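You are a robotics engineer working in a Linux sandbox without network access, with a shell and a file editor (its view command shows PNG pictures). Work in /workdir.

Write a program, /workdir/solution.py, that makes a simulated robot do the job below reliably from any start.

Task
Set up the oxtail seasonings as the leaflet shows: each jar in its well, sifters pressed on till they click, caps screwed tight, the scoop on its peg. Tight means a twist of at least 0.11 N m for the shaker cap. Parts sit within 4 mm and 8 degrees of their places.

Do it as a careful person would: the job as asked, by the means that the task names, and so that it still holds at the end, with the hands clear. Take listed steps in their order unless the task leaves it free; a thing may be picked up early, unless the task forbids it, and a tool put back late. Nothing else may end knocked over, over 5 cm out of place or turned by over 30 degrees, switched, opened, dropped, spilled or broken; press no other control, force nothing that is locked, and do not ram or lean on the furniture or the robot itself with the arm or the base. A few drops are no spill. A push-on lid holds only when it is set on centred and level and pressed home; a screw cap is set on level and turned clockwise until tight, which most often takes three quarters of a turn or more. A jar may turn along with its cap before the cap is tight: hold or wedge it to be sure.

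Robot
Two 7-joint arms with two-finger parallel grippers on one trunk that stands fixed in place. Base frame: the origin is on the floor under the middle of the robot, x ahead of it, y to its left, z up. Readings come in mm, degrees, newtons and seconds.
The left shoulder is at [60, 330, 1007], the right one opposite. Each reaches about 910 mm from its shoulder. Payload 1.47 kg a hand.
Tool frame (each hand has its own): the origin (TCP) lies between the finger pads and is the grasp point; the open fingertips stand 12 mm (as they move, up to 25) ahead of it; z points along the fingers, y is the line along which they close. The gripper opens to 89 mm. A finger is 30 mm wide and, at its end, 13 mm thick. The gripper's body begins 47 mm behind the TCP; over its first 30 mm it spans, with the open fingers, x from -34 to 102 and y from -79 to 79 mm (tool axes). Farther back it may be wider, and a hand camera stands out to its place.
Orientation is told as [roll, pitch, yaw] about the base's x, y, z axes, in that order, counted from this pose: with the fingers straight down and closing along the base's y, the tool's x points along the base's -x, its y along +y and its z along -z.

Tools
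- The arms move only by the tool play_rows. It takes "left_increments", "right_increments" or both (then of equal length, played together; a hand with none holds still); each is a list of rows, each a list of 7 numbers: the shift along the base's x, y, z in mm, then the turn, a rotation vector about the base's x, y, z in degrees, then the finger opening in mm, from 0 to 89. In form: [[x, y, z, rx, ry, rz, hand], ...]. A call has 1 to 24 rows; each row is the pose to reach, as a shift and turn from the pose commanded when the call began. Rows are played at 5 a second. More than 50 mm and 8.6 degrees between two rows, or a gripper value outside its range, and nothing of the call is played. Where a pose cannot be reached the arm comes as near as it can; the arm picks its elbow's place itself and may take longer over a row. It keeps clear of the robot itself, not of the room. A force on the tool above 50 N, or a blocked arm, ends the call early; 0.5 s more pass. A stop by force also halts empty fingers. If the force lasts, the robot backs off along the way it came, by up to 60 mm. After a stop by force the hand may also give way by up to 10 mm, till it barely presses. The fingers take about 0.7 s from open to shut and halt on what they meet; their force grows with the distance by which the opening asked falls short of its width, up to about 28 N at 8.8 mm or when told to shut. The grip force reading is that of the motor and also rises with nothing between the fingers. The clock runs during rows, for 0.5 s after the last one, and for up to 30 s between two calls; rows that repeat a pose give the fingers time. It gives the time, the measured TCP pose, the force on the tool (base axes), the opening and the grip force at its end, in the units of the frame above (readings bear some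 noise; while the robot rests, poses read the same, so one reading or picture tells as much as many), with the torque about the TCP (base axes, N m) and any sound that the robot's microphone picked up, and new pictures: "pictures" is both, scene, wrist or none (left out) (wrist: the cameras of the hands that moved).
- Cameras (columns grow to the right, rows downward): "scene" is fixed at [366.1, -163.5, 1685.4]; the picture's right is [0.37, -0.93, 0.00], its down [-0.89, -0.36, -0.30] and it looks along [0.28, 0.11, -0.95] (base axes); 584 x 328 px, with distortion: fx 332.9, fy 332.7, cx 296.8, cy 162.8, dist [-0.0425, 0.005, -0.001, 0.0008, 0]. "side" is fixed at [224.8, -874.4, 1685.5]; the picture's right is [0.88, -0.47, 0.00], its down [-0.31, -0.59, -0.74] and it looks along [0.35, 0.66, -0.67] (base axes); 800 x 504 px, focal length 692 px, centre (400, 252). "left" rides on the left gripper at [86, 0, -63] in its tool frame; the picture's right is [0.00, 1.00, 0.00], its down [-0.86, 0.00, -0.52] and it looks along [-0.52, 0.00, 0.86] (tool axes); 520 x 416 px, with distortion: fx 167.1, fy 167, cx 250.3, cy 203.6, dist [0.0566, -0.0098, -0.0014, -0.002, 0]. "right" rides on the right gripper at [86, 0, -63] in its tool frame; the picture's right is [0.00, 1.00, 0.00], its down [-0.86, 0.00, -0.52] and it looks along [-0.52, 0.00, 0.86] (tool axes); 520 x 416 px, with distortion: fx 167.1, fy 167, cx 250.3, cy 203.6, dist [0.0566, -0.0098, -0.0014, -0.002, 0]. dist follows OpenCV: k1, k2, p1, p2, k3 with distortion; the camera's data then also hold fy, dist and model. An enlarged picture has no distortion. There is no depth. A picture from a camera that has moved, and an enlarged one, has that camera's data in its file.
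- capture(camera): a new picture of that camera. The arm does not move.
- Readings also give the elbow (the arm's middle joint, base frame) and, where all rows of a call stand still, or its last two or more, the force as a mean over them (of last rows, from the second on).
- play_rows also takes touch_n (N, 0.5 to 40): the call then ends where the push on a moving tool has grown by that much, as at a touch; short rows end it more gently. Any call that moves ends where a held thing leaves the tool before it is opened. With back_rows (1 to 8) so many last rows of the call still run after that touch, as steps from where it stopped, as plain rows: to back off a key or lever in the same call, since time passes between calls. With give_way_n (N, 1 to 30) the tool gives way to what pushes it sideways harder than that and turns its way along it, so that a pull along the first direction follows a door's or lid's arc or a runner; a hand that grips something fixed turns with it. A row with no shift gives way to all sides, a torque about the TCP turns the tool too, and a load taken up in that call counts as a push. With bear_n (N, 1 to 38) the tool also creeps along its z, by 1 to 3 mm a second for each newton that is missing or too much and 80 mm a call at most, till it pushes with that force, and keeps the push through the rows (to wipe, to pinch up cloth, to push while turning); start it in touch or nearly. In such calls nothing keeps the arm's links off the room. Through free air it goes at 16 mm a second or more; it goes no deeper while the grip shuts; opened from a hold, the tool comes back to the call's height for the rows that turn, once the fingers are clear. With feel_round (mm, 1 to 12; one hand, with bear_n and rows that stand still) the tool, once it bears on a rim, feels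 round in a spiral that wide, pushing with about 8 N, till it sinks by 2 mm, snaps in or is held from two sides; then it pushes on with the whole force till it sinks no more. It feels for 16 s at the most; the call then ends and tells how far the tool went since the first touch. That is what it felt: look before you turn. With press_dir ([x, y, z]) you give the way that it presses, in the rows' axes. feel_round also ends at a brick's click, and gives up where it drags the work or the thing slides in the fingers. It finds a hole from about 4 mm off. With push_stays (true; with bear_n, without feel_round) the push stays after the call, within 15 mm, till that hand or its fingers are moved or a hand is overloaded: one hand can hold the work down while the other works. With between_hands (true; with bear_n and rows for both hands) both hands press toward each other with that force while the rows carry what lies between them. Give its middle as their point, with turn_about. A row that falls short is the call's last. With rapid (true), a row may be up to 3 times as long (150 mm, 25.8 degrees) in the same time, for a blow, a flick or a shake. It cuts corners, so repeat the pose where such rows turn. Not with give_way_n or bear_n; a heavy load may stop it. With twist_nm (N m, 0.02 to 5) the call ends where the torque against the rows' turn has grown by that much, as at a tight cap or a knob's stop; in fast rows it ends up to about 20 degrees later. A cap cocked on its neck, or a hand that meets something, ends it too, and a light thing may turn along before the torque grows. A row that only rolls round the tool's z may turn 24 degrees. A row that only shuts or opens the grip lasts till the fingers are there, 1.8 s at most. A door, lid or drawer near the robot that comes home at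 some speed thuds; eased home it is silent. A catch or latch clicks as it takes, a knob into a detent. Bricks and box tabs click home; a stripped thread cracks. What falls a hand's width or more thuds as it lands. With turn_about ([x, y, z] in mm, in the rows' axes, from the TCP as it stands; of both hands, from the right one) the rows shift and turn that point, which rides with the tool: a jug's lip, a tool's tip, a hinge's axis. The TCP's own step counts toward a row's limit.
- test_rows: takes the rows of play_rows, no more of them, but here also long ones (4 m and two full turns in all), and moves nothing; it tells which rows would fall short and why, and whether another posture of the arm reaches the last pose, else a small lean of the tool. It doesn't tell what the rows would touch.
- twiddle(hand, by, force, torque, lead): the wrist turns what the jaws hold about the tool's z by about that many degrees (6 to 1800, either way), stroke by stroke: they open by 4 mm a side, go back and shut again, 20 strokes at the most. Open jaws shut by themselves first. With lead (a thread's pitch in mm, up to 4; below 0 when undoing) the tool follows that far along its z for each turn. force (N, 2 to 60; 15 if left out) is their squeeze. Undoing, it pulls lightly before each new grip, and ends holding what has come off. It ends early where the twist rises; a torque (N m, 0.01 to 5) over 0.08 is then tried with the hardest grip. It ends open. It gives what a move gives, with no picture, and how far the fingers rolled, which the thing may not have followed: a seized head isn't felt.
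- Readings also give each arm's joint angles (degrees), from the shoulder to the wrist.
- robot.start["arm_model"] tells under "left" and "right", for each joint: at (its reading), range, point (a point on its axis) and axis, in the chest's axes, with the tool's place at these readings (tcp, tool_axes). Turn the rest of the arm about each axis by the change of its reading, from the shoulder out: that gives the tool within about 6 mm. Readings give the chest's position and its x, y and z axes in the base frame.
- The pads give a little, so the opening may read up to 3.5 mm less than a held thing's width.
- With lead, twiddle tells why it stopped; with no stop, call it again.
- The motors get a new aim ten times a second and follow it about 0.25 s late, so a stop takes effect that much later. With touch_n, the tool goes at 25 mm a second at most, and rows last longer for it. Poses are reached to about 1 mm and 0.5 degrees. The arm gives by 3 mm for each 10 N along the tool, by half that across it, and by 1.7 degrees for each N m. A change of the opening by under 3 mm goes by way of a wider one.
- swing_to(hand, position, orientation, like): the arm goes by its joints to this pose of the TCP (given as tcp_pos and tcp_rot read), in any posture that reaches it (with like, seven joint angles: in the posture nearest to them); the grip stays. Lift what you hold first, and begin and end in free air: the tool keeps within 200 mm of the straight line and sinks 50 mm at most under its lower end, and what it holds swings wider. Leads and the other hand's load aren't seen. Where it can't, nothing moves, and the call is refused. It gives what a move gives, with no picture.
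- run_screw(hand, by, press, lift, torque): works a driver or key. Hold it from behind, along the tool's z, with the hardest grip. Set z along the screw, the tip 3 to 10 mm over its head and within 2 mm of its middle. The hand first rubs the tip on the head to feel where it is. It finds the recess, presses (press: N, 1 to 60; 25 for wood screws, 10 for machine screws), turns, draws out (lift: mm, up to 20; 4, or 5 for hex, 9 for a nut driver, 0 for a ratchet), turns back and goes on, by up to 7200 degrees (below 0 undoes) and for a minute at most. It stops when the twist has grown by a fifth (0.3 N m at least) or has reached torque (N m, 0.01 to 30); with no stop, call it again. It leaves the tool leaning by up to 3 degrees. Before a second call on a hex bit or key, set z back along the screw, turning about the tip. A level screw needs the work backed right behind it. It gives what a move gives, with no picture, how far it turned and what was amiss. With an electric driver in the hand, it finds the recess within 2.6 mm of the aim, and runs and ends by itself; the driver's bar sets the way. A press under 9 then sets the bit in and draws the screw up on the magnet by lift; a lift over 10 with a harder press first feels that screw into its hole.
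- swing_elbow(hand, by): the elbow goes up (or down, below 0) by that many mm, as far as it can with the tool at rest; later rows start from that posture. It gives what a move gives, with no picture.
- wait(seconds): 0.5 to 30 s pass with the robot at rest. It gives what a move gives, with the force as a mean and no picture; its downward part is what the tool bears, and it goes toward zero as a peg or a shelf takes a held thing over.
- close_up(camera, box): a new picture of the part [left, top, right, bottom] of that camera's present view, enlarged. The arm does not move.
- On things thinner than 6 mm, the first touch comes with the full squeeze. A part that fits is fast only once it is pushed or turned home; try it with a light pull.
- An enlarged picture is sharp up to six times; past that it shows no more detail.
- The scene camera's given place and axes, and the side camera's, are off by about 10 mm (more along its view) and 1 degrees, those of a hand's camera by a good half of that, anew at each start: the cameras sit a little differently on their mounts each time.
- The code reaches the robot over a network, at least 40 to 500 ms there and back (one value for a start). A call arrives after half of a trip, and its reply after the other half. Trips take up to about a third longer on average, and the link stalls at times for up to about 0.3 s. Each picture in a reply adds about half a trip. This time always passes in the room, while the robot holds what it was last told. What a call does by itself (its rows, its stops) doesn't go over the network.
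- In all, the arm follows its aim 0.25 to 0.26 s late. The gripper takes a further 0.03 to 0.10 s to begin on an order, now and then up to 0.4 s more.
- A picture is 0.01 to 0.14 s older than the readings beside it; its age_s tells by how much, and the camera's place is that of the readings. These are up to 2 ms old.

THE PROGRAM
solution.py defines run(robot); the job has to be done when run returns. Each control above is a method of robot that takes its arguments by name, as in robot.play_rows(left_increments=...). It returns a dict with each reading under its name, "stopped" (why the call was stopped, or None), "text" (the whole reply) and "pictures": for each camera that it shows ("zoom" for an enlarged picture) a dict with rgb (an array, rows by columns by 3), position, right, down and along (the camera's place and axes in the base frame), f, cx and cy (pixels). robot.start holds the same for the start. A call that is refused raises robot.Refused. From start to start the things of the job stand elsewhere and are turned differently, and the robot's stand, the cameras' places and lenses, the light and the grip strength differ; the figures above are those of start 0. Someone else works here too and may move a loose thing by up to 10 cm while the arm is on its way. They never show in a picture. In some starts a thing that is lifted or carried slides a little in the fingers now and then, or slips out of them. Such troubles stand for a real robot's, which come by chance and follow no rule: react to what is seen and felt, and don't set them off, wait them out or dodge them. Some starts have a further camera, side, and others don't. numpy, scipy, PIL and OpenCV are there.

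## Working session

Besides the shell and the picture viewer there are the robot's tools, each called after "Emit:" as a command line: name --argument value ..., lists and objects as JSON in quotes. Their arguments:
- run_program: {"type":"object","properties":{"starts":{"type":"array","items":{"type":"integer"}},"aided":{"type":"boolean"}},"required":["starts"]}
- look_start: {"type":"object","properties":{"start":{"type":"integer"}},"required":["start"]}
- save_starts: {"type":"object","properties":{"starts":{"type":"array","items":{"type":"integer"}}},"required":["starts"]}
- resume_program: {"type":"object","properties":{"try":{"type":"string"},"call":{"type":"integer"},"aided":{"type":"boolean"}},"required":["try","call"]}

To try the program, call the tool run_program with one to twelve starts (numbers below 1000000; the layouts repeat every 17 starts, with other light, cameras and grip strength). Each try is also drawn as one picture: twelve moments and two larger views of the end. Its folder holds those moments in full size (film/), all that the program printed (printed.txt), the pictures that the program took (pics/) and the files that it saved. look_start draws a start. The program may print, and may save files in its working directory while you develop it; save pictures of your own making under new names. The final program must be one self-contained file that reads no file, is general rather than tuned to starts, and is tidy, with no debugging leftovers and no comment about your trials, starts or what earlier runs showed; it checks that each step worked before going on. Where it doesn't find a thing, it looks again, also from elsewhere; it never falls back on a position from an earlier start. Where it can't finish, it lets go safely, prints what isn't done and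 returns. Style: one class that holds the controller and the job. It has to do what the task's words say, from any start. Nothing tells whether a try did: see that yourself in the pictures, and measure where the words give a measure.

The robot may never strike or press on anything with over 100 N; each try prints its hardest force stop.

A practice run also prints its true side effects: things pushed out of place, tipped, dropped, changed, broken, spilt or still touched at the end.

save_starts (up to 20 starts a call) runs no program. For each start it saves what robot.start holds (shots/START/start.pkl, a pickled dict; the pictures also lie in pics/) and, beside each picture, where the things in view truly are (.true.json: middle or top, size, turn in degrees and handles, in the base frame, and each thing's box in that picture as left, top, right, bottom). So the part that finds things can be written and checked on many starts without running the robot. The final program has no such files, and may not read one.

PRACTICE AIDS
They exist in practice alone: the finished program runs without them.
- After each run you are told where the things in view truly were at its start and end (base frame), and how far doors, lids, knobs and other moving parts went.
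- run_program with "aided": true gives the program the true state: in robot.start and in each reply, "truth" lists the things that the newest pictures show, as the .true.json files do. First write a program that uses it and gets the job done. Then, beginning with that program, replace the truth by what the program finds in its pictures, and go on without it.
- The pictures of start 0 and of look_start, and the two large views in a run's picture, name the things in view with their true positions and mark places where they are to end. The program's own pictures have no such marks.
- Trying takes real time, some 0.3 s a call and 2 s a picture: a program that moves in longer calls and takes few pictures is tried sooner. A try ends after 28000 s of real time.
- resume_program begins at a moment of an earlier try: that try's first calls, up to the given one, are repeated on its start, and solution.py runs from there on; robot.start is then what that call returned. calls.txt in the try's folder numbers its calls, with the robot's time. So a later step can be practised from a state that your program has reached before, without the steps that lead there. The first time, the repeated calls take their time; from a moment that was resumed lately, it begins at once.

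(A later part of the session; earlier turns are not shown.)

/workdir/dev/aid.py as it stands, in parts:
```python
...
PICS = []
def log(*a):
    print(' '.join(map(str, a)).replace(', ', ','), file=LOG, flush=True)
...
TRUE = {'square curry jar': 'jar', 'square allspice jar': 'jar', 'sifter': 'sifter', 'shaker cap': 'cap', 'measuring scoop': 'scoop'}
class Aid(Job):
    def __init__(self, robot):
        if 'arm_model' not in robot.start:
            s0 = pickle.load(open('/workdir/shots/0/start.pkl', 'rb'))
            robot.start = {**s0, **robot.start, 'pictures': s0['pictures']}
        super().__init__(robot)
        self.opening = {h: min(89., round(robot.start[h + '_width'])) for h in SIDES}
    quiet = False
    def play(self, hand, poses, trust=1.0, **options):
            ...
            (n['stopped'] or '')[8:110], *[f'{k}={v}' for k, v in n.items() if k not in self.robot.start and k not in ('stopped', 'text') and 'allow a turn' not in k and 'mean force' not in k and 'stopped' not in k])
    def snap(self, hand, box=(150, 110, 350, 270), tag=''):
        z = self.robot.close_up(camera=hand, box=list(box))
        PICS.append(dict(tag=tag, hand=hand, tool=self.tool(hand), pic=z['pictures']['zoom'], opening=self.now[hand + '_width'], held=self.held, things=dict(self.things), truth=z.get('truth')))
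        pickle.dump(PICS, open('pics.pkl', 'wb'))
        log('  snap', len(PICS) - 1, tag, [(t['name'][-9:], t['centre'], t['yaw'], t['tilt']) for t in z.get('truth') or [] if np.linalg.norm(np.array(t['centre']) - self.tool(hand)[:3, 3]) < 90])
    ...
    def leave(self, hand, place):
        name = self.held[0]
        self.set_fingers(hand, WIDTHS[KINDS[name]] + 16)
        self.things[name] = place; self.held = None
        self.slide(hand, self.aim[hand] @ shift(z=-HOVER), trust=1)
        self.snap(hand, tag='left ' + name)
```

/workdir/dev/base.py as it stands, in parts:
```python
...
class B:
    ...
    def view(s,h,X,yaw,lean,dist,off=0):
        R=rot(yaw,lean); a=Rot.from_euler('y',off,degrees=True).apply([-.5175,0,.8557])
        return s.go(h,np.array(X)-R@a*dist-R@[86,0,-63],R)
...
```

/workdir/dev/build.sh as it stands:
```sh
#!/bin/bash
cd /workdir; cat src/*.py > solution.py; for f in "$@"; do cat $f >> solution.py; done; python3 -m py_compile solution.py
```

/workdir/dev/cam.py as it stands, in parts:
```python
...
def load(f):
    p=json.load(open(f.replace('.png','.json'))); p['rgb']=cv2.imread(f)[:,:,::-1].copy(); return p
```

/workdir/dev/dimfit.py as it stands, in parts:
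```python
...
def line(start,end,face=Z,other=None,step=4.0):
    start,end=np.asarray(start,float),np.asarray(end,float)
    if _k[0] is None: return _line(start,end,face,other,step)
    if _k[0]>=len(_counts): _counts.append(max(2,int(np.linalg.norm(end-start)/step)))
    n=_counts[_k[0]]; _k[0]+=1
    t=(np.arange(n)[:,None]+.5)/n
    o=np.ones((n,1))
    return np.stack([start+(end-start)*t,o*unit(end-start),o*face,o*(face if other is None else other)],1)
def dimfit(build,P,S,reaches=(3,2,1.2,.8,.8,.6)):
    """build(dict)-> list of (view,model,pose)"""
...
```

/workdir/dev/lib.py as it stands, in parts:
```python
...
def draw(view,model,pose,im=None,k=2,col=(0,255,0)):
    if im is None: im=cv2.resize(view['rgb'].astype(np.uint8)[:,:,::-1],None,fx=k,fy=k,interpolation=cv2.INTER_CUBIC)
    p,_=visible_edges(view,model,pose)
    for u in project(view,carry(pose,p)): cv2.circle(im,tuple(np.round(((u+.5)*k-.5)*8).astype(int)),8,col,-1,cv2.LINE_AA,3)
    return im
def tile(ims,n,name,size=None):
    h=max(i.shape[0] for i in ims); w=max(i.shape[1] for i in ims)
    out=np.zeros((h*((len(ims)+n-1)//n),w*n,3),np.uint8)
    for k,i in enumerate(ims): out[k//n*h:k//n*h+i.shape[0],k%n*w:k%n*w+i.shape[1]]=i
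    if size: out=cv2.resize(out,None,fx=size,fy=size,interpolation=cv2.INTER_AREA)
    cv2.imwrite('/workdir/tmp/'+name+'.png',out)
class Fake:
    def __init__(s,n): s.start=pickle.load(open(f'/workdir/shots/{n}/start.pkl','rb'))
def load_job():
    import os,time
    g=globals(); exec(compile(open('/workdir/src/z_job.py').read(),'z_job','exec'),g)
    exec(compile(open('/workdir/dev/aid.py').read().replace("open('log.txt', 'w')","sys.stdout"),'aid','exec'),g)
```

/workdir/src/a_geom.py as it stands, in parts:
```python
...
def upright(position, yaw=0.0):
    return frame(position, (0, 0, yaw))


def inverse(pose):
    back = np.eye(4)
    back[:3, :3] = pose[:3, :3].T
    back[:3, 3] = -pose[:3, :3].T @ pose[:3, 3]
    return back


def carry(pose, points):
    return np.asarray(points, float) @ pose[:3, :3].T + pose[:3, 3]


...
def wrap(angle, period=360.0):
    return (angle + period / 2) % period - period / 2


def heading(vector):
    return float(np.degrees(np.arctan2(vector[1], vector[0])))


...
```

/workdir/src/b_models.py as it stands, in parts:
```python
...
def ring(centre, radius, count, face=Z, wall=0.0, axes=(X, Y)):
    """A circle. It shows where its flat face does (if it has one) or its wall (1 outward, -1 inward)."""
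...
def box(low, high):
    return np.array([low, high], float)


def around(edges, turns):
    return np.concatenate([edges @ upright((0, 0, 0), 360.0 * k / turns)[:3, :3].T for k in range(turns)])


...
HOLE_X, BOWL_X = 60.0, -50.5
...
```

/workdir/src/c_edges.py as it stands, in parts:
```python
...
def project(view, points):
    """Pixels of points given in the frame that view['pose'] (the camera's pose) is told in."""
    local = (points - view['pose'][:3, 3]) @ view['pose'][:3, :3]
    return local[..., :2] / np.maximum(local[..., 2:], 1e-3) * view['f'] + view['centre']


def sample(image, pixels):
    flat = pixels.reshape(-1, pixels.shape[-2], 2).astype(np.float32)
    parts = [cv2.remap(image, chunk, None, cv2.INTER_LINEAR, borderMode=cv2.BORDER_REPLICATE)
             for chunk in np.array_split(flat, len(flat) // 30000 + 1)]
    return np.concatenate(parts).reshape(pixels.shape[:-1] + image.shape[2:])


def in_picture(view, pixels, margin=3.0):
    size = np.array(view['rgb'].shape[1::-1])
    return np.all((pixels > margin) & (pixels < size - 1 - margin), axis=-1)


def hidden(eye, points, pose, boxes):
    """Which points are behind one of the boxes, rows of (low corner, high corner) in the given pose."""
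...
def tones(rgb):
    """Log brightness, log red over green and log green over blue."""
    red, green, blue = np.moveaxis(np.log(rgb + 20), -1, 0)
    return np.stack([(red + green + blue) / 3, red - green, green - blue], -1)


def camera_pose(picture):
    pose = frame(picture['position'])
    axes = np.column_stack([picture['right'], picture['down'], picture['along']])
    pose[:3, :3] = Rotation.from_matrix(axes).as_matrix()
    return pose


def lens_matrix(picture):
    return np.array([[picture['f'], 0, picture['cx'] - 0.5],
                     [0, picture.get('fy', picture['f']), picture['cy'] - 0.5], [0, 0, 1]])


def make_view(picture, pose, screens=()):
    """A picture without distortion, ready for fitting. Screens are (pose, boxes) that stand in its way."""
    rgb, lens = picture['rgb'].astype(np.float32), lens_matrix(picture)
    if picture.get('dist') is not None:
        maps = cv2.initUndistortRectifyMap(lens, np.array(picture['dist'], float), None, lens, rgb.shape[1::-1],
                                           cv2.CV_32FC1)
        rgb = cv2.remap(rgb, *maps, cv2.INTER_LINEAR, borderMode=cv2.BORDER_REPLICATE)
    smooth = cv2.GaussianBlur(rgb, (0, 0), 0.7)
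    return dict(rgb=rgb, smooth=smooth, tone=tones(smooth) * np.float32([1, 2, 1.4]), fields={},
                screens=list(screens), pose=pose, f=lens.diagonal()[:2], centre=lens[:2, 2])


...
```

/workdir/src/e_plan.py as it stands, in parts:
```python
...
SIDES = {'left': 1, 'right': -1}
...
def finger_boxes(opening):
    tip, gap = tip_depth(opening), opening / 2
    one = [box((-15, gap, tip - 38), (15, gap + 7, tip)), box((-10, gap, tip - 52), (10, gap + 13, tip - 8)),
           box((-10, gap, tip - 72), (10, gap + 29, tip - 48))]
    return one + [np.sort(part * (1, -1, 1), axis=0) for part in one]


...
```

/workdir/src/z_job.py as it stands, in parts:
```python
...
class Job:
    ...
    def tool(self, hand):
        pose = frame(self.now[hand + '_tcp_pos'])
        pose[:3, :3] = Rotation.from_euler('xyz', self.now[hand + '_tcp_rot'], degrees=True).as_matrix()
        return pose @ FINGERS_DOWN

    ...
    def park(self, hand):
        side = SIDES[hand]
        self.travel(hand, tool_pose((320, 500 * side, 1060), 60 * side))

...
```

```bash
cd /workdir && cat > src/d_detect.py <<'E'


# ---------------------------------------------------------------- spotting things on the table by their colour

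CELL = 3.0
MAP_X, MAP_Y = np.arange(450.0, 1000.0, CELL), np.arange(-600.0, 600.0, CELL)


def disc(low, high):
    return lambda x, y: (np.hypot(x, y) >= low) & (np.hypot(x, y) < high)


def near_scoop(low, high):
    def mask(x, y):
        gap = np.minimum(np.hypot(x - np.clip(x, -35, 62), y) - 7.5, np.hypot(x - BOWL_X, y) - 18)
        return (gap >= low) & (gap < high)
    return mask


def rack_top(x, y):
    return (np.abs(y) < 76) & (x > -54) & (x < -18) | (np.abs(y) < 12) & (x > 0) & (x < 56)


def near_rack(x, y):
    gap = np.maximum(np.abs(x) - 61, np.abs(y) - 82)
    return (gap > 4) & (gap < 26)


# For each look: its tones less those of the table's wood, their spread, the height at which to look for it,
# its inside, its surroundings and the turns to try.
LOOKS = {
    'rack': ((0.27, -0.07, 0.05), (0.14, 0.035, 0.045), 14, rack_top, near_rack, range(-40, 41, 5)),
    'curry': ((0.07, 0.07, 0.5), (0.22, 0.08, 0.16), 75, disc(0, 15), disc(45, 60), [0]),
    'allspice': ((-0.56, 0.0, -0.1), (0.18, 0.08, 0.06), 70, disc(0, 17), disc(45, 60), [0]),
    'sifter': ((0.49, -0.22, -0.24), (0.18, 0.06, 0.06), 8, disc(0, 16), disc(24, 36), [0]),
    'red': ((-0.08, 0.62, -0.28), (0.25, 0.28, 0.1), 20, disc(0, 19), disc(31, 42), [0]),
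    'green': ((-0.14, -0.62, 0.04), (0.25, 0.18, 0.1), 20, disc(0, 19), disc(31, 42), [0]),
    'scoop': ((-0.7, -0.22, -0.26), (0.4, 0.08, 0.07), 11, near_scoop(-20, -2), near_scoop(6, 16), range(0, 360, 8)),
}
WOOD_SPREAD = (0.22, 0.04, 0.055)


def map_points(height):
    return np.stack(np.meshgrid(MAP_X, MAP_Y, [height], indexing='ij'), -1)[:, :, 0]


def table_map(view, height):
    """The picture's tones on a level plane, less those of the wood, and where the camera sees that plane."""
    points = map_points(height)
    pixels = project(view, points)
    seen = in_picture(view, pixels, 1.0)
    for place, boxes in view['screens']:
        seen &= ~hidden(view['pose'][:3, 3], points, place, boxes)
    tone = tones(sample(view['rgb'], pixels))
    woody = (seen & (tone[..., 1] > 0.1) & (tone[..., 2] > 0.1)
             & (np.abs(points[..., 0] - 690) < 170) & (np.abs(points[..., 1]) < 350))
    wood = np.median(tone[woody], axis=0) if woody.any() else np.zeros(3)
    return np.where(seen[..., None], tone - wood, 0).astype(np.float32), seen


def likeness(tone, middle, spread):
    return np.exp(-0.5 * (((tone - middle) / spread) ** 2).sum(-1)).astype(np.float32)


def mean_within(field, shape, yaw, half=120.0):
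    """At each cell, the field's mean over a shape that lies there."""
    x, y = np.meshgrid(*[np.arange(-half, half + 1, CELL)] * 2, indexing='ij')
    cos, sin = np.cos(np.radians(yaw)), np.sin(np.radians(yaw))
    kernel = shape(x * cos + y * sin, y * cos - x * sin).astype(np.float32)
    return cv2.filter2D(field, -1, kernel / kernel.sum())


def spot(view, look, table, barred, count=4):
    """Likely poses of a thing with their scores, the best first. barred(points) tells where it cannot be."""
    middle, spread, height, inside, outside, yaws = LOOKS[look]
    tone, seen = table_map(view, table + height)
    own, wood = likeness(tone, middle, spread), likeness(tone, 0, WOOD_SPREAD)
    if look != 'rack':
        wood = np.maximum(wood, likeness(tone, *LOOKS['rack'][:2]))
    own, wood = seen * own / (own + wood + 0.05), wood / (own + wood + 0.01)
    scores = np.array([mean_within(own, inside, yaw) * mean_within(wood, outside, yaw) for yaw in yaws])
    points = map_points(table + height)
    best = np.where(barred(points), 0, scores.max(0))
    poses = []
    while len(poses) < count and best.max() > 0.1:
        i, j = np.unravel_index(best.argmax(), best.shape)
        poses.append((upright((MAP_X[i], MAP_Y[j], table), yaws[scores[:, i, j].argmax()]), best[i, j]))
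        best[np.linalg.norm(points - points[i, j], axis=-1) < 36] = 0
    return poses


def find_leaflet(view, table):
    """Pose of the middle of the leaflet's foot, x pointing behind it; None if no such white board shows."""
    tone, _ = table_map(view, table)
    white = np.clip(tone @ np.float32((0.3, -1, -1)), 0, 0.5) * (tone[..., 1] > -0.6)

    def strip(side, yaw):
        mean, square = (mean_within(power, lambda x, y: (np.abs(y) < 210) & (np.abs(x - 6.5 * side) < 6.4), yaw, 222.0)
                        for power in (white, white ** 2))
        return side * mean - 0.5 * np.sqrt(np.maximum(square - mean ** 2, 0))

    yaws = np.arange(-24, 25, 1.5)
    scores = np.array([strip(1, yaw) + strip(-1, yaw) for yaw in yaws])
    scores[:, MAP_X < 760] = 0
    turn, i, j = np.unravel_index(scores.argmax(), scores.shape)
    return upright((MAP_X[i], MAP_Y[j], table), yaws[turn]) if scores.max() > 0.1 else None
E
cat > dev/ev_spot.py <<'E'
exec(open('/workdir/dev/lib.py').read())
NAME={'curry':'square curry jar','allspice':'square allspice jar','sifter':'sifter','red':'shaker cap','green':'shaker cap','scoop':'measuring scoop'}
def truth(s):
    seen={}
    for f in glob.glob(f'shots/{s%17}/pics/*.true.json'):
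        for t in json.load(open(f))['things']: seen[(t['name'],tuple(t['centre']))]=t
    return list(seen.values())
if __name__=='__main__':
  st={k:[] for k in LOOKS}; R={}
  for s in range(57):
    p=pickle.load(open(f'shots/{s}/start.pkl','rb'))['pictures']['scene']; v=make_view(p,camera_pose(p)); T=truth(s)
    lf=find_leaflet(v,740.)
    c=spot(v,'rack',740.,lambda P:P[...,0]>850); rk=c[0][0]; st['rack'].append((c[0][1],max([q for P,q in c if np.linalg.norm(P-rk)>110]+[0])))
    def barred(P):
        b=carry(inverse(lf),P)
        return hidden(v['pose'][:3,3],v['pose'][:3,3]+(P-v['pose'][:3,3])*1.2,rk,[box((-55,-80,0),(55,80,8)),box((-7,-80,0),(58,80,36))])|(b[...,0]>0)&(abs(b[...,1])<240)
    bad=''; E=[]
    for k in NAME:
        c=spot(v,k,740.,barred)
        ok=[any(t['name']==NAME[k] and np.hypot(*(P[:2,3]-t['centre'][:2]))<48 and (k!='scoop' or abs(wrap(heading(P[:3,0])-t['yaw']))<15) for t in T) for P,_ in c]
        n=2 if k=='sifter' else 1
        if sum(ok[:n])<n: bad+=f' {k}:'+str([(int(o),*P[:2,3].astype(int).tolist(),round(float(q),2)) for o,(P,q) in zip(ok,c)][:3])
        else:
            st[k].append((c[n-1][1],c[n][1] if len(c)>n else 0))
            E.append(min((np.array(t['centre'][:2])-c[0][0][:2,3] for t in T if t['name']==NAME[k]),key=np.linalg.norm))
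    R[s]=(rk,lf,np.median(E,0))
    if bad: print(s,bad)
  for k in LOOKS: a=np.array(st[k]); print(k,len(a),'true',np.sort(a[:,0])[[0,1,2,20]],'false',np.sort(a[:,1])[[-1,-2,-3,-20]])
  pickle.dump(R,open('tmp/racks.pkl','wb'))
  print([(s,*np.round(R[s][0][:2,3]+R[s][2]).astype(int).tolist(),round(heading(R[s][0][:3,0]))) for s in range(17)])
E
time python3 dev/ev_spot.py
```

```text
20  red:[(0, 570, -309, 0.13), (0, 588, -600, 0.1)]
56  allspice:[(0, 561, 219, 0.53), (1, 816, 174, 0.44), (0, 786, 150, 0.3)]
rack 57 true [0.39 0.63 0.65 0.7 ] false [0. 0. 0. 0.]
curry 57 true [0.57 0.6  0.72 0.86] false [0.65 0.62 0.54 0.4 ]
allspice 56 true [0.46 0.59 0.59 0.73] false [0.6  0.59 0.59 0.42]
sifter 57 true [0.56 0.68 0.78 0.9 ] false [0.69 0.6  0.6  0.51]
red 56 true [0.69 0.72 0.74 0.9 ] false [0.21 0.21 0.2  0.16]
green 57 true [0.69 0.79 0.79 0.9 ] false [0.3  0.28 0.28 0.13]
scoop 57 true [0.58 0.62 0.67 0.77] false [0.57 0.56 0.52 0.5 ]
[(0, 698, -38, 0), (1, 694, 64, 0), (2, 697, 60, 0), (3, 698, 164, 0), (4, 700, 110, 0), (5, 695, 114, 0), (6, 697, 16, 0), (7, 699, -42, 0), (8, 696, 107, 0), (9, 700, -44, 0), (10, 699, 66, 0), (11, 694, 62, 0), (12, 696, -40, 5), (13, 697, 56, 0), (14, 698, 66, 0), (15, 691, 61, 5), (16, 697, -41, 0)]
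real	3m26.814s
user	3m25.397s
sys	0m0.499s
```

```bash
cd /workdir && cat > /tmp/t.py <<'E'
exec(open('/workdir/dev/lib.py').read())
A=pickle.load(open('runs/010_start0/pics.pkl','rb'))
for i in (0,1,6,7):
    a=A[i]; p=a['pic']; M=inverse(a['tool'])@camera_pose(p); print(a['hand'],M[:3,3],M[:3,2],{k:v for k,v in p.items() if k not in('rgb','position','right','down','along')})
s=pickle.load(open('shots/0/start.pkl','rb')); print({k:v for k,v in s['pictures']['left'].items() if k!='rgb'})
E
python3 /tmp/t.py; cat dev/fit2.py | head -50
```

```text
left [ 85.67  -0.28 -63.8 ] [-0.52  0.    0.86] {'f': 441.4, 'cx': 259.8, 'cy': 242.9, 'age_s': 0.023}
left [ 85.56   0.17 -63.8 ] [-0.52  0.    0.86] {'f': 298.6, 'cx': 259.2, 'cy': 247.4, 'age_s': 0.041}
right [ 86.4    0.02 -63.11] [-0.52  0.    0.86] {'f': 441.4, 'cx': 259.8, 'cy': 242.9, 'age_s': 0.03}
right [ 86.71  -0.14 -63.31] [-0.52  0.    0.86] {'f': 441.4, 'cx': 259.8, 'cy': 242.9, 'age_s': 0.022}
{'position': array([ 427.2,   83.3, 1124.2]), 'right': array([-0.,  1., -0.]), 'down': array([0.86, 0.  , 0.52]), 'along': array([ 0.52,  0.  , -0.86]), 'f': 167.1, 'cx': 250.3, 'cy': 203.6, 'fy': 167.0, 'dist': array([ 0.06, -0.01, -0.  , -0.  ,  0.  ]), 'model': 'radial', 'age_s': 0.036}
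exec(open('/workdir/dev/dimfit.py').read())
L=pickle.load(open('runs/004_start0/log.pkl','rb')); H,G,T=pickle.load(open('tmp/HG.pkl','rb'))
V=[make_view(p,camera_pose(p)@(H if i<24 else G)) for i,p in enumerate(L)]
def jar(g):
    E=[]
    for k in range(4):
        R=upright((0,0,0),90*k)[:3,:3]
        F=[line((g.a,-g.w,z),(g.a,g.w,z),X,step=3) for z in(g.z0,g.z1,g.z2,g.z3)]+[line((g.a,s*g.w,g.z1),(g.a,s*g.w,g.z2),X,step=2) for s in(-1,1)]
        F+=[line((g.b,-16,g.zb),(g.b,16,g.zb),X)]
        E.append(np.concatenate(F)@R.T)
    E.append(ring(g.zn*Z,g.rn,36))
    return dict(edges=np.concatenate(E))
def build(d):
    g=type('o',(),d); M=jar(g)
    return [(V[i],M,upright((g.x,g.y,740),g.yaw)) for i in range(9,14)]+[(V[i],M,upright((g.x2,g.y2,740),g.yaw2)) for i in(35,36)]
P,out=dimfit(build,dict(x=563,y=-100,yaw=85,x2=813,y2=41,yaw2=12,a=23,w=18,z0=34.6,z1=37.1,z2=62.2,z3=64.7,b=19.5,zb=4,zn=92,rn=14),{'*':3},(2,2,1.2,1.2,.8,.6))
ims=[draw(*out[k],k=1.4) for k in(1,4,6)]
def build(d):
    g=type('o',(),d)
    E=[line((-30,s*g.w,g.h),(g.e,s*g.w,g.h),Z) for s in(-1,1)]+[line((-30,s*g.w,g.z0),(g.e,s*g.w,g.z0),s*Y) for s in(-1,1)]
    E+=[line((g.e,-g.w,g.h),(g.e,g.w,g.h),Z,step=2),line((g.e,-g.w,g.z0),(g.e,g.w,g.z0),X,step=2),ring(np.array([g.hx,0,g.h]),g.hr,14),ring(np.array([g.bx,0,g.bz]),g.br,40)]
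    M=dict(edges=np.concatenate(E))
    return [(V[i],M,upright((736+g.dx*0,g.y,740),g.yaw)) for i in range(30,35)]
P,out=dimfit(build,dict(dx=0,y=124,yaw=165,w=7.5,h=12,e=69,z0=0,hx=59.5,hr=4.1,bx=-51,bz=18,br=18),{'*':2},(1.2,1.2,.8,.6))
ims+=[draw(*out[k],k=1.4) for k in(1,)]
def build(d):
    g=type('o',(),d); E=[]
    for s in(-1,1):
        c=np.array([g.u,s*g.v,0])
        for k in range(4):
            R=upright((0,0,0),90*k)[:3,:3]
            F=np.concatenate([line((g.a,-20,g.z),(g.a,20,g.z),Z),line((g.b,-20,g.zb),(g.b,20,g.zb),-X)])@R.T; F[:,0]+=c; E.append(F)
    for s in(-1,1):
        for t in(-1,1): E.append(line((g.ru+s*g.rg+t*g.rt,g.rv-g.rl,g.rz),(g.ru+s*g.rg+t*g.rt,g.rv+g.rl,g.rz),step=2)); E.append(line((g.ru+s*g.rg-g.rt,g.rv+t*g.rl,g.rz),(g.ru+s*g.rg+g.rt,g.rv+t*g.rl,g.rz),step=1.5))
    M=dict(edges=np.concatenate(E))
    return [(V[i],M,T) for i in list(range(9))+[24,25,26]]
P,out=dimfit(build,dict(u=27,v=44,a=26,z=35.84,b=24,zb=34,ru=-40,rg=11.2,rt=1.5,rv=-10,rl=6,rz=13),{'*':2,'z':.01},(1.2,.8,.8,.6))
ims+=[draw(*out[k],k=1.4) for k in(0,5)]
tile(ims,3,'a',.8)
# peg: silhouette of a tube
_k[0]=None
def arr(x): return [(V[i],T@shift(x[0],x[1])) for i in list(range(9))+[24,25,26]]
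for r in (2.2,2.5,2.8,3):
    print(r,refine(dict(edges=np.zeros((0,4,3)),tubes=[((0,0),r,9,20)]),arr,[-40,-60],[2,2],(1.5,1,.8,.5)))
```

```bash
cd /workdir && cat > /tmp/t.py <<'E'
exec(open('/workdir/dev/lib.py').read()); load_job()
R=[];S=[]
for n in range(57):
    f=Fake(n); j=Job(f)
    for h in SIDES:
        p=f.start['pictures'][h]; M=inverse(j.tool(h))@camera_pose(p); R.append(np.r_[M[:3,3],M[:3,2],p['f'],p['rgb'].shape[:2],j.shoulder[h]*(1,SIDES[h],1)])
    p=f.start['pictures']['scene']; S.append(np.r_[p['position'],p['f'],p['rgb'].shape[:2]])
for A in (R,S): A=np.array(A); print(A.min(0),'\n',A.max(0))
E
python3 /tmp/t.py
```

```text
[  84.8    -1.3   -63.65   -0.52   -0.      0.85  167.1   416.    520.     59.7   329.7  1006.8 ] 
 [  87.5     1.3   -61.     -0.52    0.      0.86  167.1   416.    520.     60.2   330.3  1007.2 ]
[ 188.  -383.5 1649.7  300.6  328.   584. ] 
 [ 679.7  529.4 2236.   426.3  328.   584. ]
```

```bash
cd /workdir && python3 - <<'E'
s=open('src/z_job.py').read()
s=s.replace("""        self.held = None

""","""        self.held = None
        self.lenses = robot.start['pictures']
        self.mount = {hand: inverse(self.tool(hand)) @ camera_pose(self.lenses[hand]) for hand in SIDES}
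        self.correction = {camera: np.eye(4) for camera in self.lenses}

    # ------------------------------------------------------------ seeing

    def eye(self, camera):
        told = self.tool(camera) @ self.mount[camera] if camera in SIDES else camera_pose(self.lenses[camera])
        return told @ self.correction[camera]

    def look(self, camera, centre=None, radius=0.0):
        \"\"\"A new view from a camera; enlarged to a ball in the room if one is given.\"\"\"
        if centre is None:
            picture = self.robot.capture(camera=camera)['pictures'][camera]
        else:
            part = picture_part(self.lenses[camera], carry(inverse(self.eye(camera)), centre), radius)
            picture = self.robot.close_up(camera=camera, box=part)['pictures']['zoom']
        view = make_view(picture, camera_pose(picture) @ self.correction[camera])
        if camera in SIDES:
            view['tool'] = camera_pose(picture) @ inverse(self.mount[camera])
            view['screens'].append((view['tool'], finger_boxes(self.now[camera + '_width'])))
        return view

""",1)
open('src/z_job.py','w').write(s)
s=open('src/c_edges.py').read()
s=s.replace('''def make_view(''','''def picture_part(picture, centre, radius):
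    """The box of a picture that shows a ball, given in the camera's axes."""
    rim = centre + radius * np.array([X, -X, Y, -Y])
    rim[:, :2] = np.clip(rim[:, :2] / np.maximum(rim[:, 2:], 1.0), -1.5, 1.5)
    rim[:, 2] = 1.0
    pixels = cv2.projectPoints(rim, np.zeros(3), np.zeros(3), lens_matrix(picture),
                               np.array(picture.get('dist', np.zeros(5)), float))[0][:, 0]
    size = np.array(picture['rgb'].shape[1::-1])
    low = np.clip(pixels.min(0), 0, size - 40)
    return [int(v) for v in (*low, *np.clip(pixels.max(0), low + 40, size))]


def make_view(''')
open('src/c_edges.py','w').write(s)
s=open('dev/aid.py').read()
s=s.replace("    def snap(","""    tag = ''
    def look(self, camera, centre=None, radius=0.0):
        v = super().look(camera, centre, radius)
        truth = self.robot.truth
        PICS.append(dict(tag=self.tag, camera=camera, things=dict(self.things), held=self.held, truth=truth, correction=self.correction[camera], time=self.now['time'],
                         pic=dict(rgb=v['rgb'].astype(np.uint8)), **{k: v[k] for k in v if k in ('pose', 'f', 'centre', 'tool', 'screens')}))
        v['index'] = len(PICS) - 1
        return v
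    def snap(""").replace("class Aid(Job):","""class Spy:
    def __init__(self, robot): self.r = robot; self.start = robot.start; self.Refused = robot.Refused; self.truth = robot.start.get('truth')
    def __getattr__(self, k):
        def call(**a):
            out = getattr(self.r, k)(**a); self.truth = out.get('truth'); return out
        return call
def save(): pickle.dump(PICS, open('pics.pkl', 'wb'))
class Aid(Job):""")
open('dev/aid.py','w').write(s)
s=open('dev/lib.py').read()
s=s.replace("class Fake:","""def pics(run,start='*'): return pickle.load(open(sorted(glob.glob(f'/workdir/runs/{run}_start{start}/pics.pkl'))[-1],'rb'))
def review(a):
    v=make_view(dict(rgb=a['pic']['rgb'],f=a['f'][0],fy=a['f'][1],cx=a['centre'][0]+.5,cy=a['centre'][1]+.5),a['pose'],a['screens']); v['tool']=a.get('tool'); return v
class Fake:""")
open('dev/lib.py','w').write(s)
E
cat > dev/e3.py <<'E'


def run(robot):
    j = Aid(Spy(robot)); j.quiet = True
    for h in SIDES: j.park(h)
    j.tag = 'scene'; v = j.look('scene'); T = j.robot.truth
    rk = spot(v, 'rack', 740., lambda P: P[..., 0] > 850)[0][0]; j.things['rack'] = rk
    j.tag = 'rack'; j.look('scene', rk[:3, 3], 140)
    for t in T:
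        if t['name'] in TRUE:
            j.tag = t; j.look('scene', np.array(t['centre'], float), 110 if 'scoop' in t['name'] else 80)
    save()
E
dev/build.sh dev/aid.py dev/e3.py
```

```text
(no output)
```

Emit:
run_program --starts '[20,56,8,13]' --aided true

```text
start 20: the program ran to its end; ended at 11 s after 11 calls; force stops 0; side effects: none; picture: runs/016_start20/film.png
truly, at the start (base frame, mm): square curry jar middle [552.0, 228.0, 790.0], turned 135.0 degrees; square allspice jar middle [687.0, 418.0, 790.0], turned 152.0 degrees; measuring scoop middle [657.0, -22.0, 749.0], turned 128.0 degrees; sifter middle [740.0, -150.0, 744.0], turned 142.0 degrees; shaker cap middle [551.0, -10.0, 751.0], turned 32.0 degrees; sifter middle [610.0, -216.0, 744.0], turned -56.0 degrees; shaker cap middle [798.0, -22.0, 751.0], turned 99.0 degrees; large curried oxtail piece middle [586.0, -324.0, 761.0], turned 131.0 degrees; large curried oxtail piece middle [654.0, -325.0, 761.0], turned -70.0 degrees; small curried oxtail piece middle [583.0, -398.0, 761.0], turned -70.0 degrees; butcher tray middle [620.0, -400.0, 747.0], turned -90.0 degrees; large curried oxtail piece middle [654.0, -400.0, 761.0], turned -3.0 degrees; large curried oxtail piece middle [587.0, -475.0, 761.0], turned 64.0 degrees
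truly, at the end (base frame, mm): square curry jar middle [552.0, 228.0, 790.0], turned 135.0 degrees; square allspice jar middle [687.0, 418.0, 790.0], turned 152.0 degrees; measuring scoop middle [657.0, -22.0, 749.0], turned 128.0 degrees; sifter middle [740.0, -150.0, 744.0], turned 142.0 degrees; shaker cap middle [551.0, -10.0, 751.0], turned 32.0 degrees; sifter middle [610.0, -216.0, 744.0], turned -56.0 degrees; shaker cap middle [798.0, -22.0, 751.0], turned 99.0 degrees; large curried oxtail piece middle [587.0, -475.0, 761.0], turned 64.0 degrees; small curried oxtail piece middle [583.0, -398.0, 761.0], turned -70.0 degrees; large curried oxtail piece middle [586.0, -324.0, 761.0], turned 131.0 degrees; butcher tray middle [620.0, -400.0, 747.0], turned -90.0 degrees

start 56: the program ran to its end; ended at 13 s after 11 calls; force stops 0; side effects: none; picture: runs/016_start56/film.png
truly, at the start (base frame, mm): square curry jar middle [578.0, 266.0, 790.0], turned 60.0 degrees; square allspice jar middle [826.0, 185.0, 790.0], turned 25.0 degrees; measuring scoop middle [710.0, -77.0, 749.0], turned 93.0 degrees; sifter middle [752.0, 237.0, 744.0], turned 104.0 degrees; shaker cap middle [560.0, 140.0, 751.0], turned -161.0 degrees; sifter middle [831.0, -60.0, 744.0], turned -4.0 degrees; shaker cap middle [607.0, -148.0, 751.0], turned 150.0 degrees; large curried oxtail piece middle [586.0, -375.0, 761.0], turned 131.0 degrees; large curried oxtail piece middle [654.0, -375.0, 761.0], turned -70.0 degrees
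truly, at the end (base frame, mm): square curry jar middle [578.0, 266.0, 790.0], turned 60.0 degrees; square allspice jar middle [826.0, 185.0, 790.0], turned 25.0 degrees; measuring scoop middle [710.0, -77.0, 749.0], turned 93.0 degrees; sifter middle [752.0, 237.0, 744.0], turned 104.0 degrees; shaker cap middle [560.0, 140.0, 751.0], turned -161.0 degrees; sifter middle [831.0, -60.0, 744.0], turned -4.0 degrees; shaker cap middle [607.0, -148.0, 751.0], turned 150.0 degrees; large curried oxtail piece middle [586.0, -525.0, 761.0], turned 64.0 degrees; small curried oxtail piece middle [582.0, -449.0, 761.0], turned -70.0 degrees; large curried oxtail piece middle [586.0, -375.0, 761.0], turned 131.0 degrees; butcher tray middle [620.0, -450.0, 747.0], turned -90.0 degrees; small curried oxtail piece middle [654.0, -526.0, 761.0], turned -3.0 degrees

start 8: the program ran to its end; ended at 19 s after 13 calls; force stops 0; side effects: none; picture: runs/016_start8/film.png
truly, at the start (base frame, mm): square curry jar middle [714.0, 369.0, 790.0], turned 4.0 degrees; square allspice jar middle [719.0, 270.0, 790.0], turned -15.0 degrees; measuring scoop middle [813.0, 11.0, 749.0], turned 75.0 degrees; sifter middle [571.0, 65.0, 744.0], turned -161.0 degrees; shaker cap middle [559.0, -60.0, 751.0], turned -91.0 degrees; sifter middle [721.0, -61.0, 744.0], turned 70.0 degrees; shaker cap middle [580.0, -150.0, 751.0], turned -56.0 degrees; large curried oxtail piece middle [586.0, -374.0, 761.0], turned 131.0 degrees; pepper sauce pot middle [595.0, 740.0, 756.0], turned -90.0 degrees; large curried oxtail piece middle [654.0, -375.0, 761.0], turned -70.0 degrees
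truly, at the end (base frame, mm): square curry jar middle [714.0, 369.0, 790.0], turned 4.0 degrees; square allspice jar middle [719.0, 270.0, 790.0], turned -15.0 degrees; measuring scoop middle [813.0, 11.0, 749.0], turned 75.0 degrees; sifter middle [571.0, 65.0, 744.0], turned -161.0 degrees; shaker cap middle [559.0, -60.0, 751.0], turned -91.0 degrees; sifter middle [721.0, -61.0, 744.0], turned 70.0 degrees; shaker cap middle [580.0, -150.0, 751.0], turned -56.0 degrees; large curried oxtail piece middle [587.0, -525.0, 761.0], turned 64.0 degrees; small curried oxtail piece middle [583.0, -448.0, 761.0], turned -70.0 degrees; large curried oxtail piece middle [586.0, -374.0, 761.0], turned 131.0 degrees; butcher tray middle [620.0, -450.0, 747.0], turned -90.0 degrees

start 13: the program ran to its end; ended at 12 s after 11 calls; force stops 0; side effects: none; picture: runs/016_start13/film.png
truly, at the start (base frame, mm): square curry jar middle [561.0, 114.0, 790.0], turned -103.0 degrees; square allspice jar middle [735.0, 298.0, 790.0], turned 27.0 degrees; measuring scoop middle [758.0, 170.0, 749.0], turned 109.0 degrees; sifter middle [604.0, -116.0, 744.0], turned -23.0 degrees; shaker cap middle [621.0, -234.0, 751.0], turned -84.0 degrees; sifter middle [762.0, -133.0, 744.0], turned 137.0 degrees; shaker cap middle [687.0, -188.0, 751.0], turned -86.0 degrees; large curried oxtail piece middle [586.0, -424.0, 761.0], turned 131.0 degrees; leaflet middle [942.0, 119.0, 873.0], turned -85.0 degrees; large curried oxtail piece middle [654.0, -425.0, 761.0], turned -70.0 degrees
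truly, at the end (base frame, mm): square curry jar middle [561.0, 114.0, 790.0], turned -103.0 degrees; square allspice jar middle [735.0, 298.0, 790.0], turned 27.0 degrees; measuring scoop middle [758.0, 170.0, 749.0], turned 109.0 degrees; sifter middle [604.0, -116.0, 744.0], turned -23.0 degrees; shaker cap middle [621.0, -234.0, 751.0], turned -84.0 degrees; sifter middle [762.0, -133.0, 744.0], turned 137.0 degrees; shaker cap middle [687.0, -188.0, 751.0], turned -86.0 degrees; small curried oxtail piece middle [583.0, -498.0, 761.0], turned -70.0 degrees; large curried oxtail piece middle [586.0, -424.0, 761.0], turned 131.0 degrees; large curried oxtail piece middle [587.0, -575.0, 761.0], turned 64.0 degrees; butcher tray middle [620.0, -500.0, 747.0], turned -90.0 degrees; large curried oxtail piece middle [654.0, -500.0, 761.0], turned -3.0 degrees
```

```bash
cd /workdir; ls runs | tail -4; cat > /tmp/t.py <<'E'
exec(open('/workdir/dev/lib.py').read())
ims=[]
for s in (20,56,8,13):
    A=pics('*',s)
    for a in A[2:]:
        if 'jar' in a['tag']['name'] or 'scoop' in a['tag']['name']: ims.append(a['pic']['rgb'][:,110:-110,::-1].copy())
tile(ims,4,'a',1)
E
python3 /tmp/t.py
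```

```text
016_start13
016_start20
016_start56
016_start8
```

View /workdir/tmp/a.png

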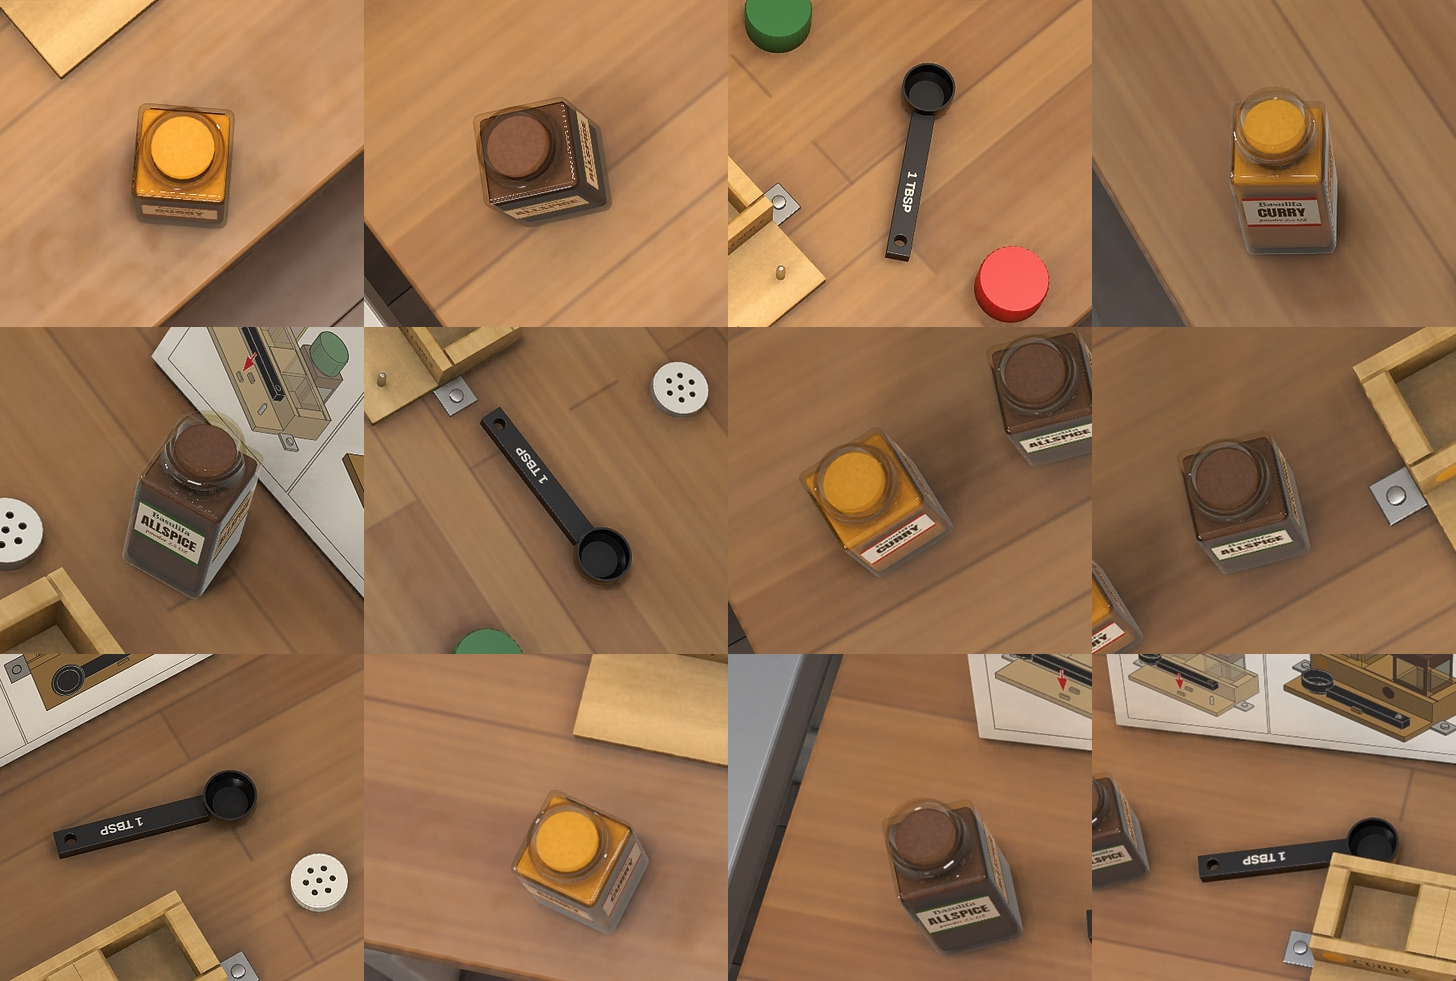

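```bash
cd /workdir && cat dev/dimfit.py | sed -n 1,22p; cat > /tmp/t.py <<'E'
exec(open('/workdir/dev/dimfit.py').read())
L=pickle.load(open('runs/004_start0/log.pkl','rb')); H,G,T=pickle.load(open('tmp/HG.pkl','rb'))
V=[make_view(p,camera_pose(p)@(H if i<24 else G)) for i,p in enumerate(L)]
def jar(g):
    face = [line((23.3, -18.1, z), (23.3, 18.1, z), X, step=3) for z in (36.7, 61.9)]+[line((23.3, y, 36.7), (23.3, y, 61.9), X, step=2) for y in (-18.1, 18.1)]
    face+=[line((g.a,-16,g.z),(g.a,16,g.z),Z,step=2),line((g.b,-16,g.zb),(g.b,16,g.zb),Z,step=2)]
    return dict(edges=np.concatenate([around(np.concatenate(face),4),ring(92.3*Z,14.8,32),ring(g.zr*Z,g.r,40)]))
def build(d):
    g=type('o',(),d); M=jar(g)
    return [(V[i],M,upright((g.x,g.y,740),g.yaw)) for i in range(9,14)]+[(V[i],M,upright((g.x2,g.y2,740),g.yaw2)) for i in(35,36)]
P,out=dimfit(build,dict(x=563,y=-100,yaw=85,x2=813,y2=41,yaw2=12,a=20.3,z=78,b=23,zb=79,zr=101,r=17.3),{'*':2},(2,1.2,1.2,.8,.6))
tile([draw(*out[k],k=1.3) for k in(0,1,3,4,5,6)],3,'a',.75)
E
python3 /tmp/t.py
```

```text
exec(open('/workdir/dev/lib.py').read())
_line=line; _counts=[]; _k=[0]
def line(start,end,face=Z,other=None,step=4.0):
    start,end=np.asarray(start,float),np.asarray(end,float)
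    if _k[0] is None: return _line(start,end,face,other,step)
    if _k[0]>=len(_counts): _counts.append(max(2,int(np.linalg.norm(end-start)/step)))
    n=_counts[_k[0]]; _k[0]+=1
    t=(np.arange(n)[:,None]+.5)/n
    o=np.ones((n,1))
    return np.stack([start+(end-start)*t,o*unit(end-start),o*face,o*(face if other is None else other)],1)
def dimfit(build,P,S,reaches=(3,2,1.2,.8,.8,.6)):
    """build(dict)-> list of (view,model,pose)"""
    _counts.clear()
    keys=list(P); x0=np.array([P[k] for k in keys],float); sp=np.array([S.get(k,S['*']) for k in keys],float); x=x0
    def B(x):
        _k[0]=0; r=build(dict(zip(keys,x))); _k[0]=None; return r
    for reach in reaches:
        ms=[]
        for v,m,T in B(x):
            m=dict(m); m.pop('tubes',None)
            p,n,l,c=match_edges(v,m,T,reach)
            idx=np.array([np.abs(m['edges'][:,0]-q).sum(1).argmin() for q in p],int)
x=563.67 y=-99.81 yaw=84.69 x2=812.53 y2=40.47 yaw2=12.62 a=20.75 z=77.77 b=22.51 zb=79.24 zr=101.16 r=16.78
inl [0.67 0.66 0.75 0.63 0.68 0.5  0.64]
```

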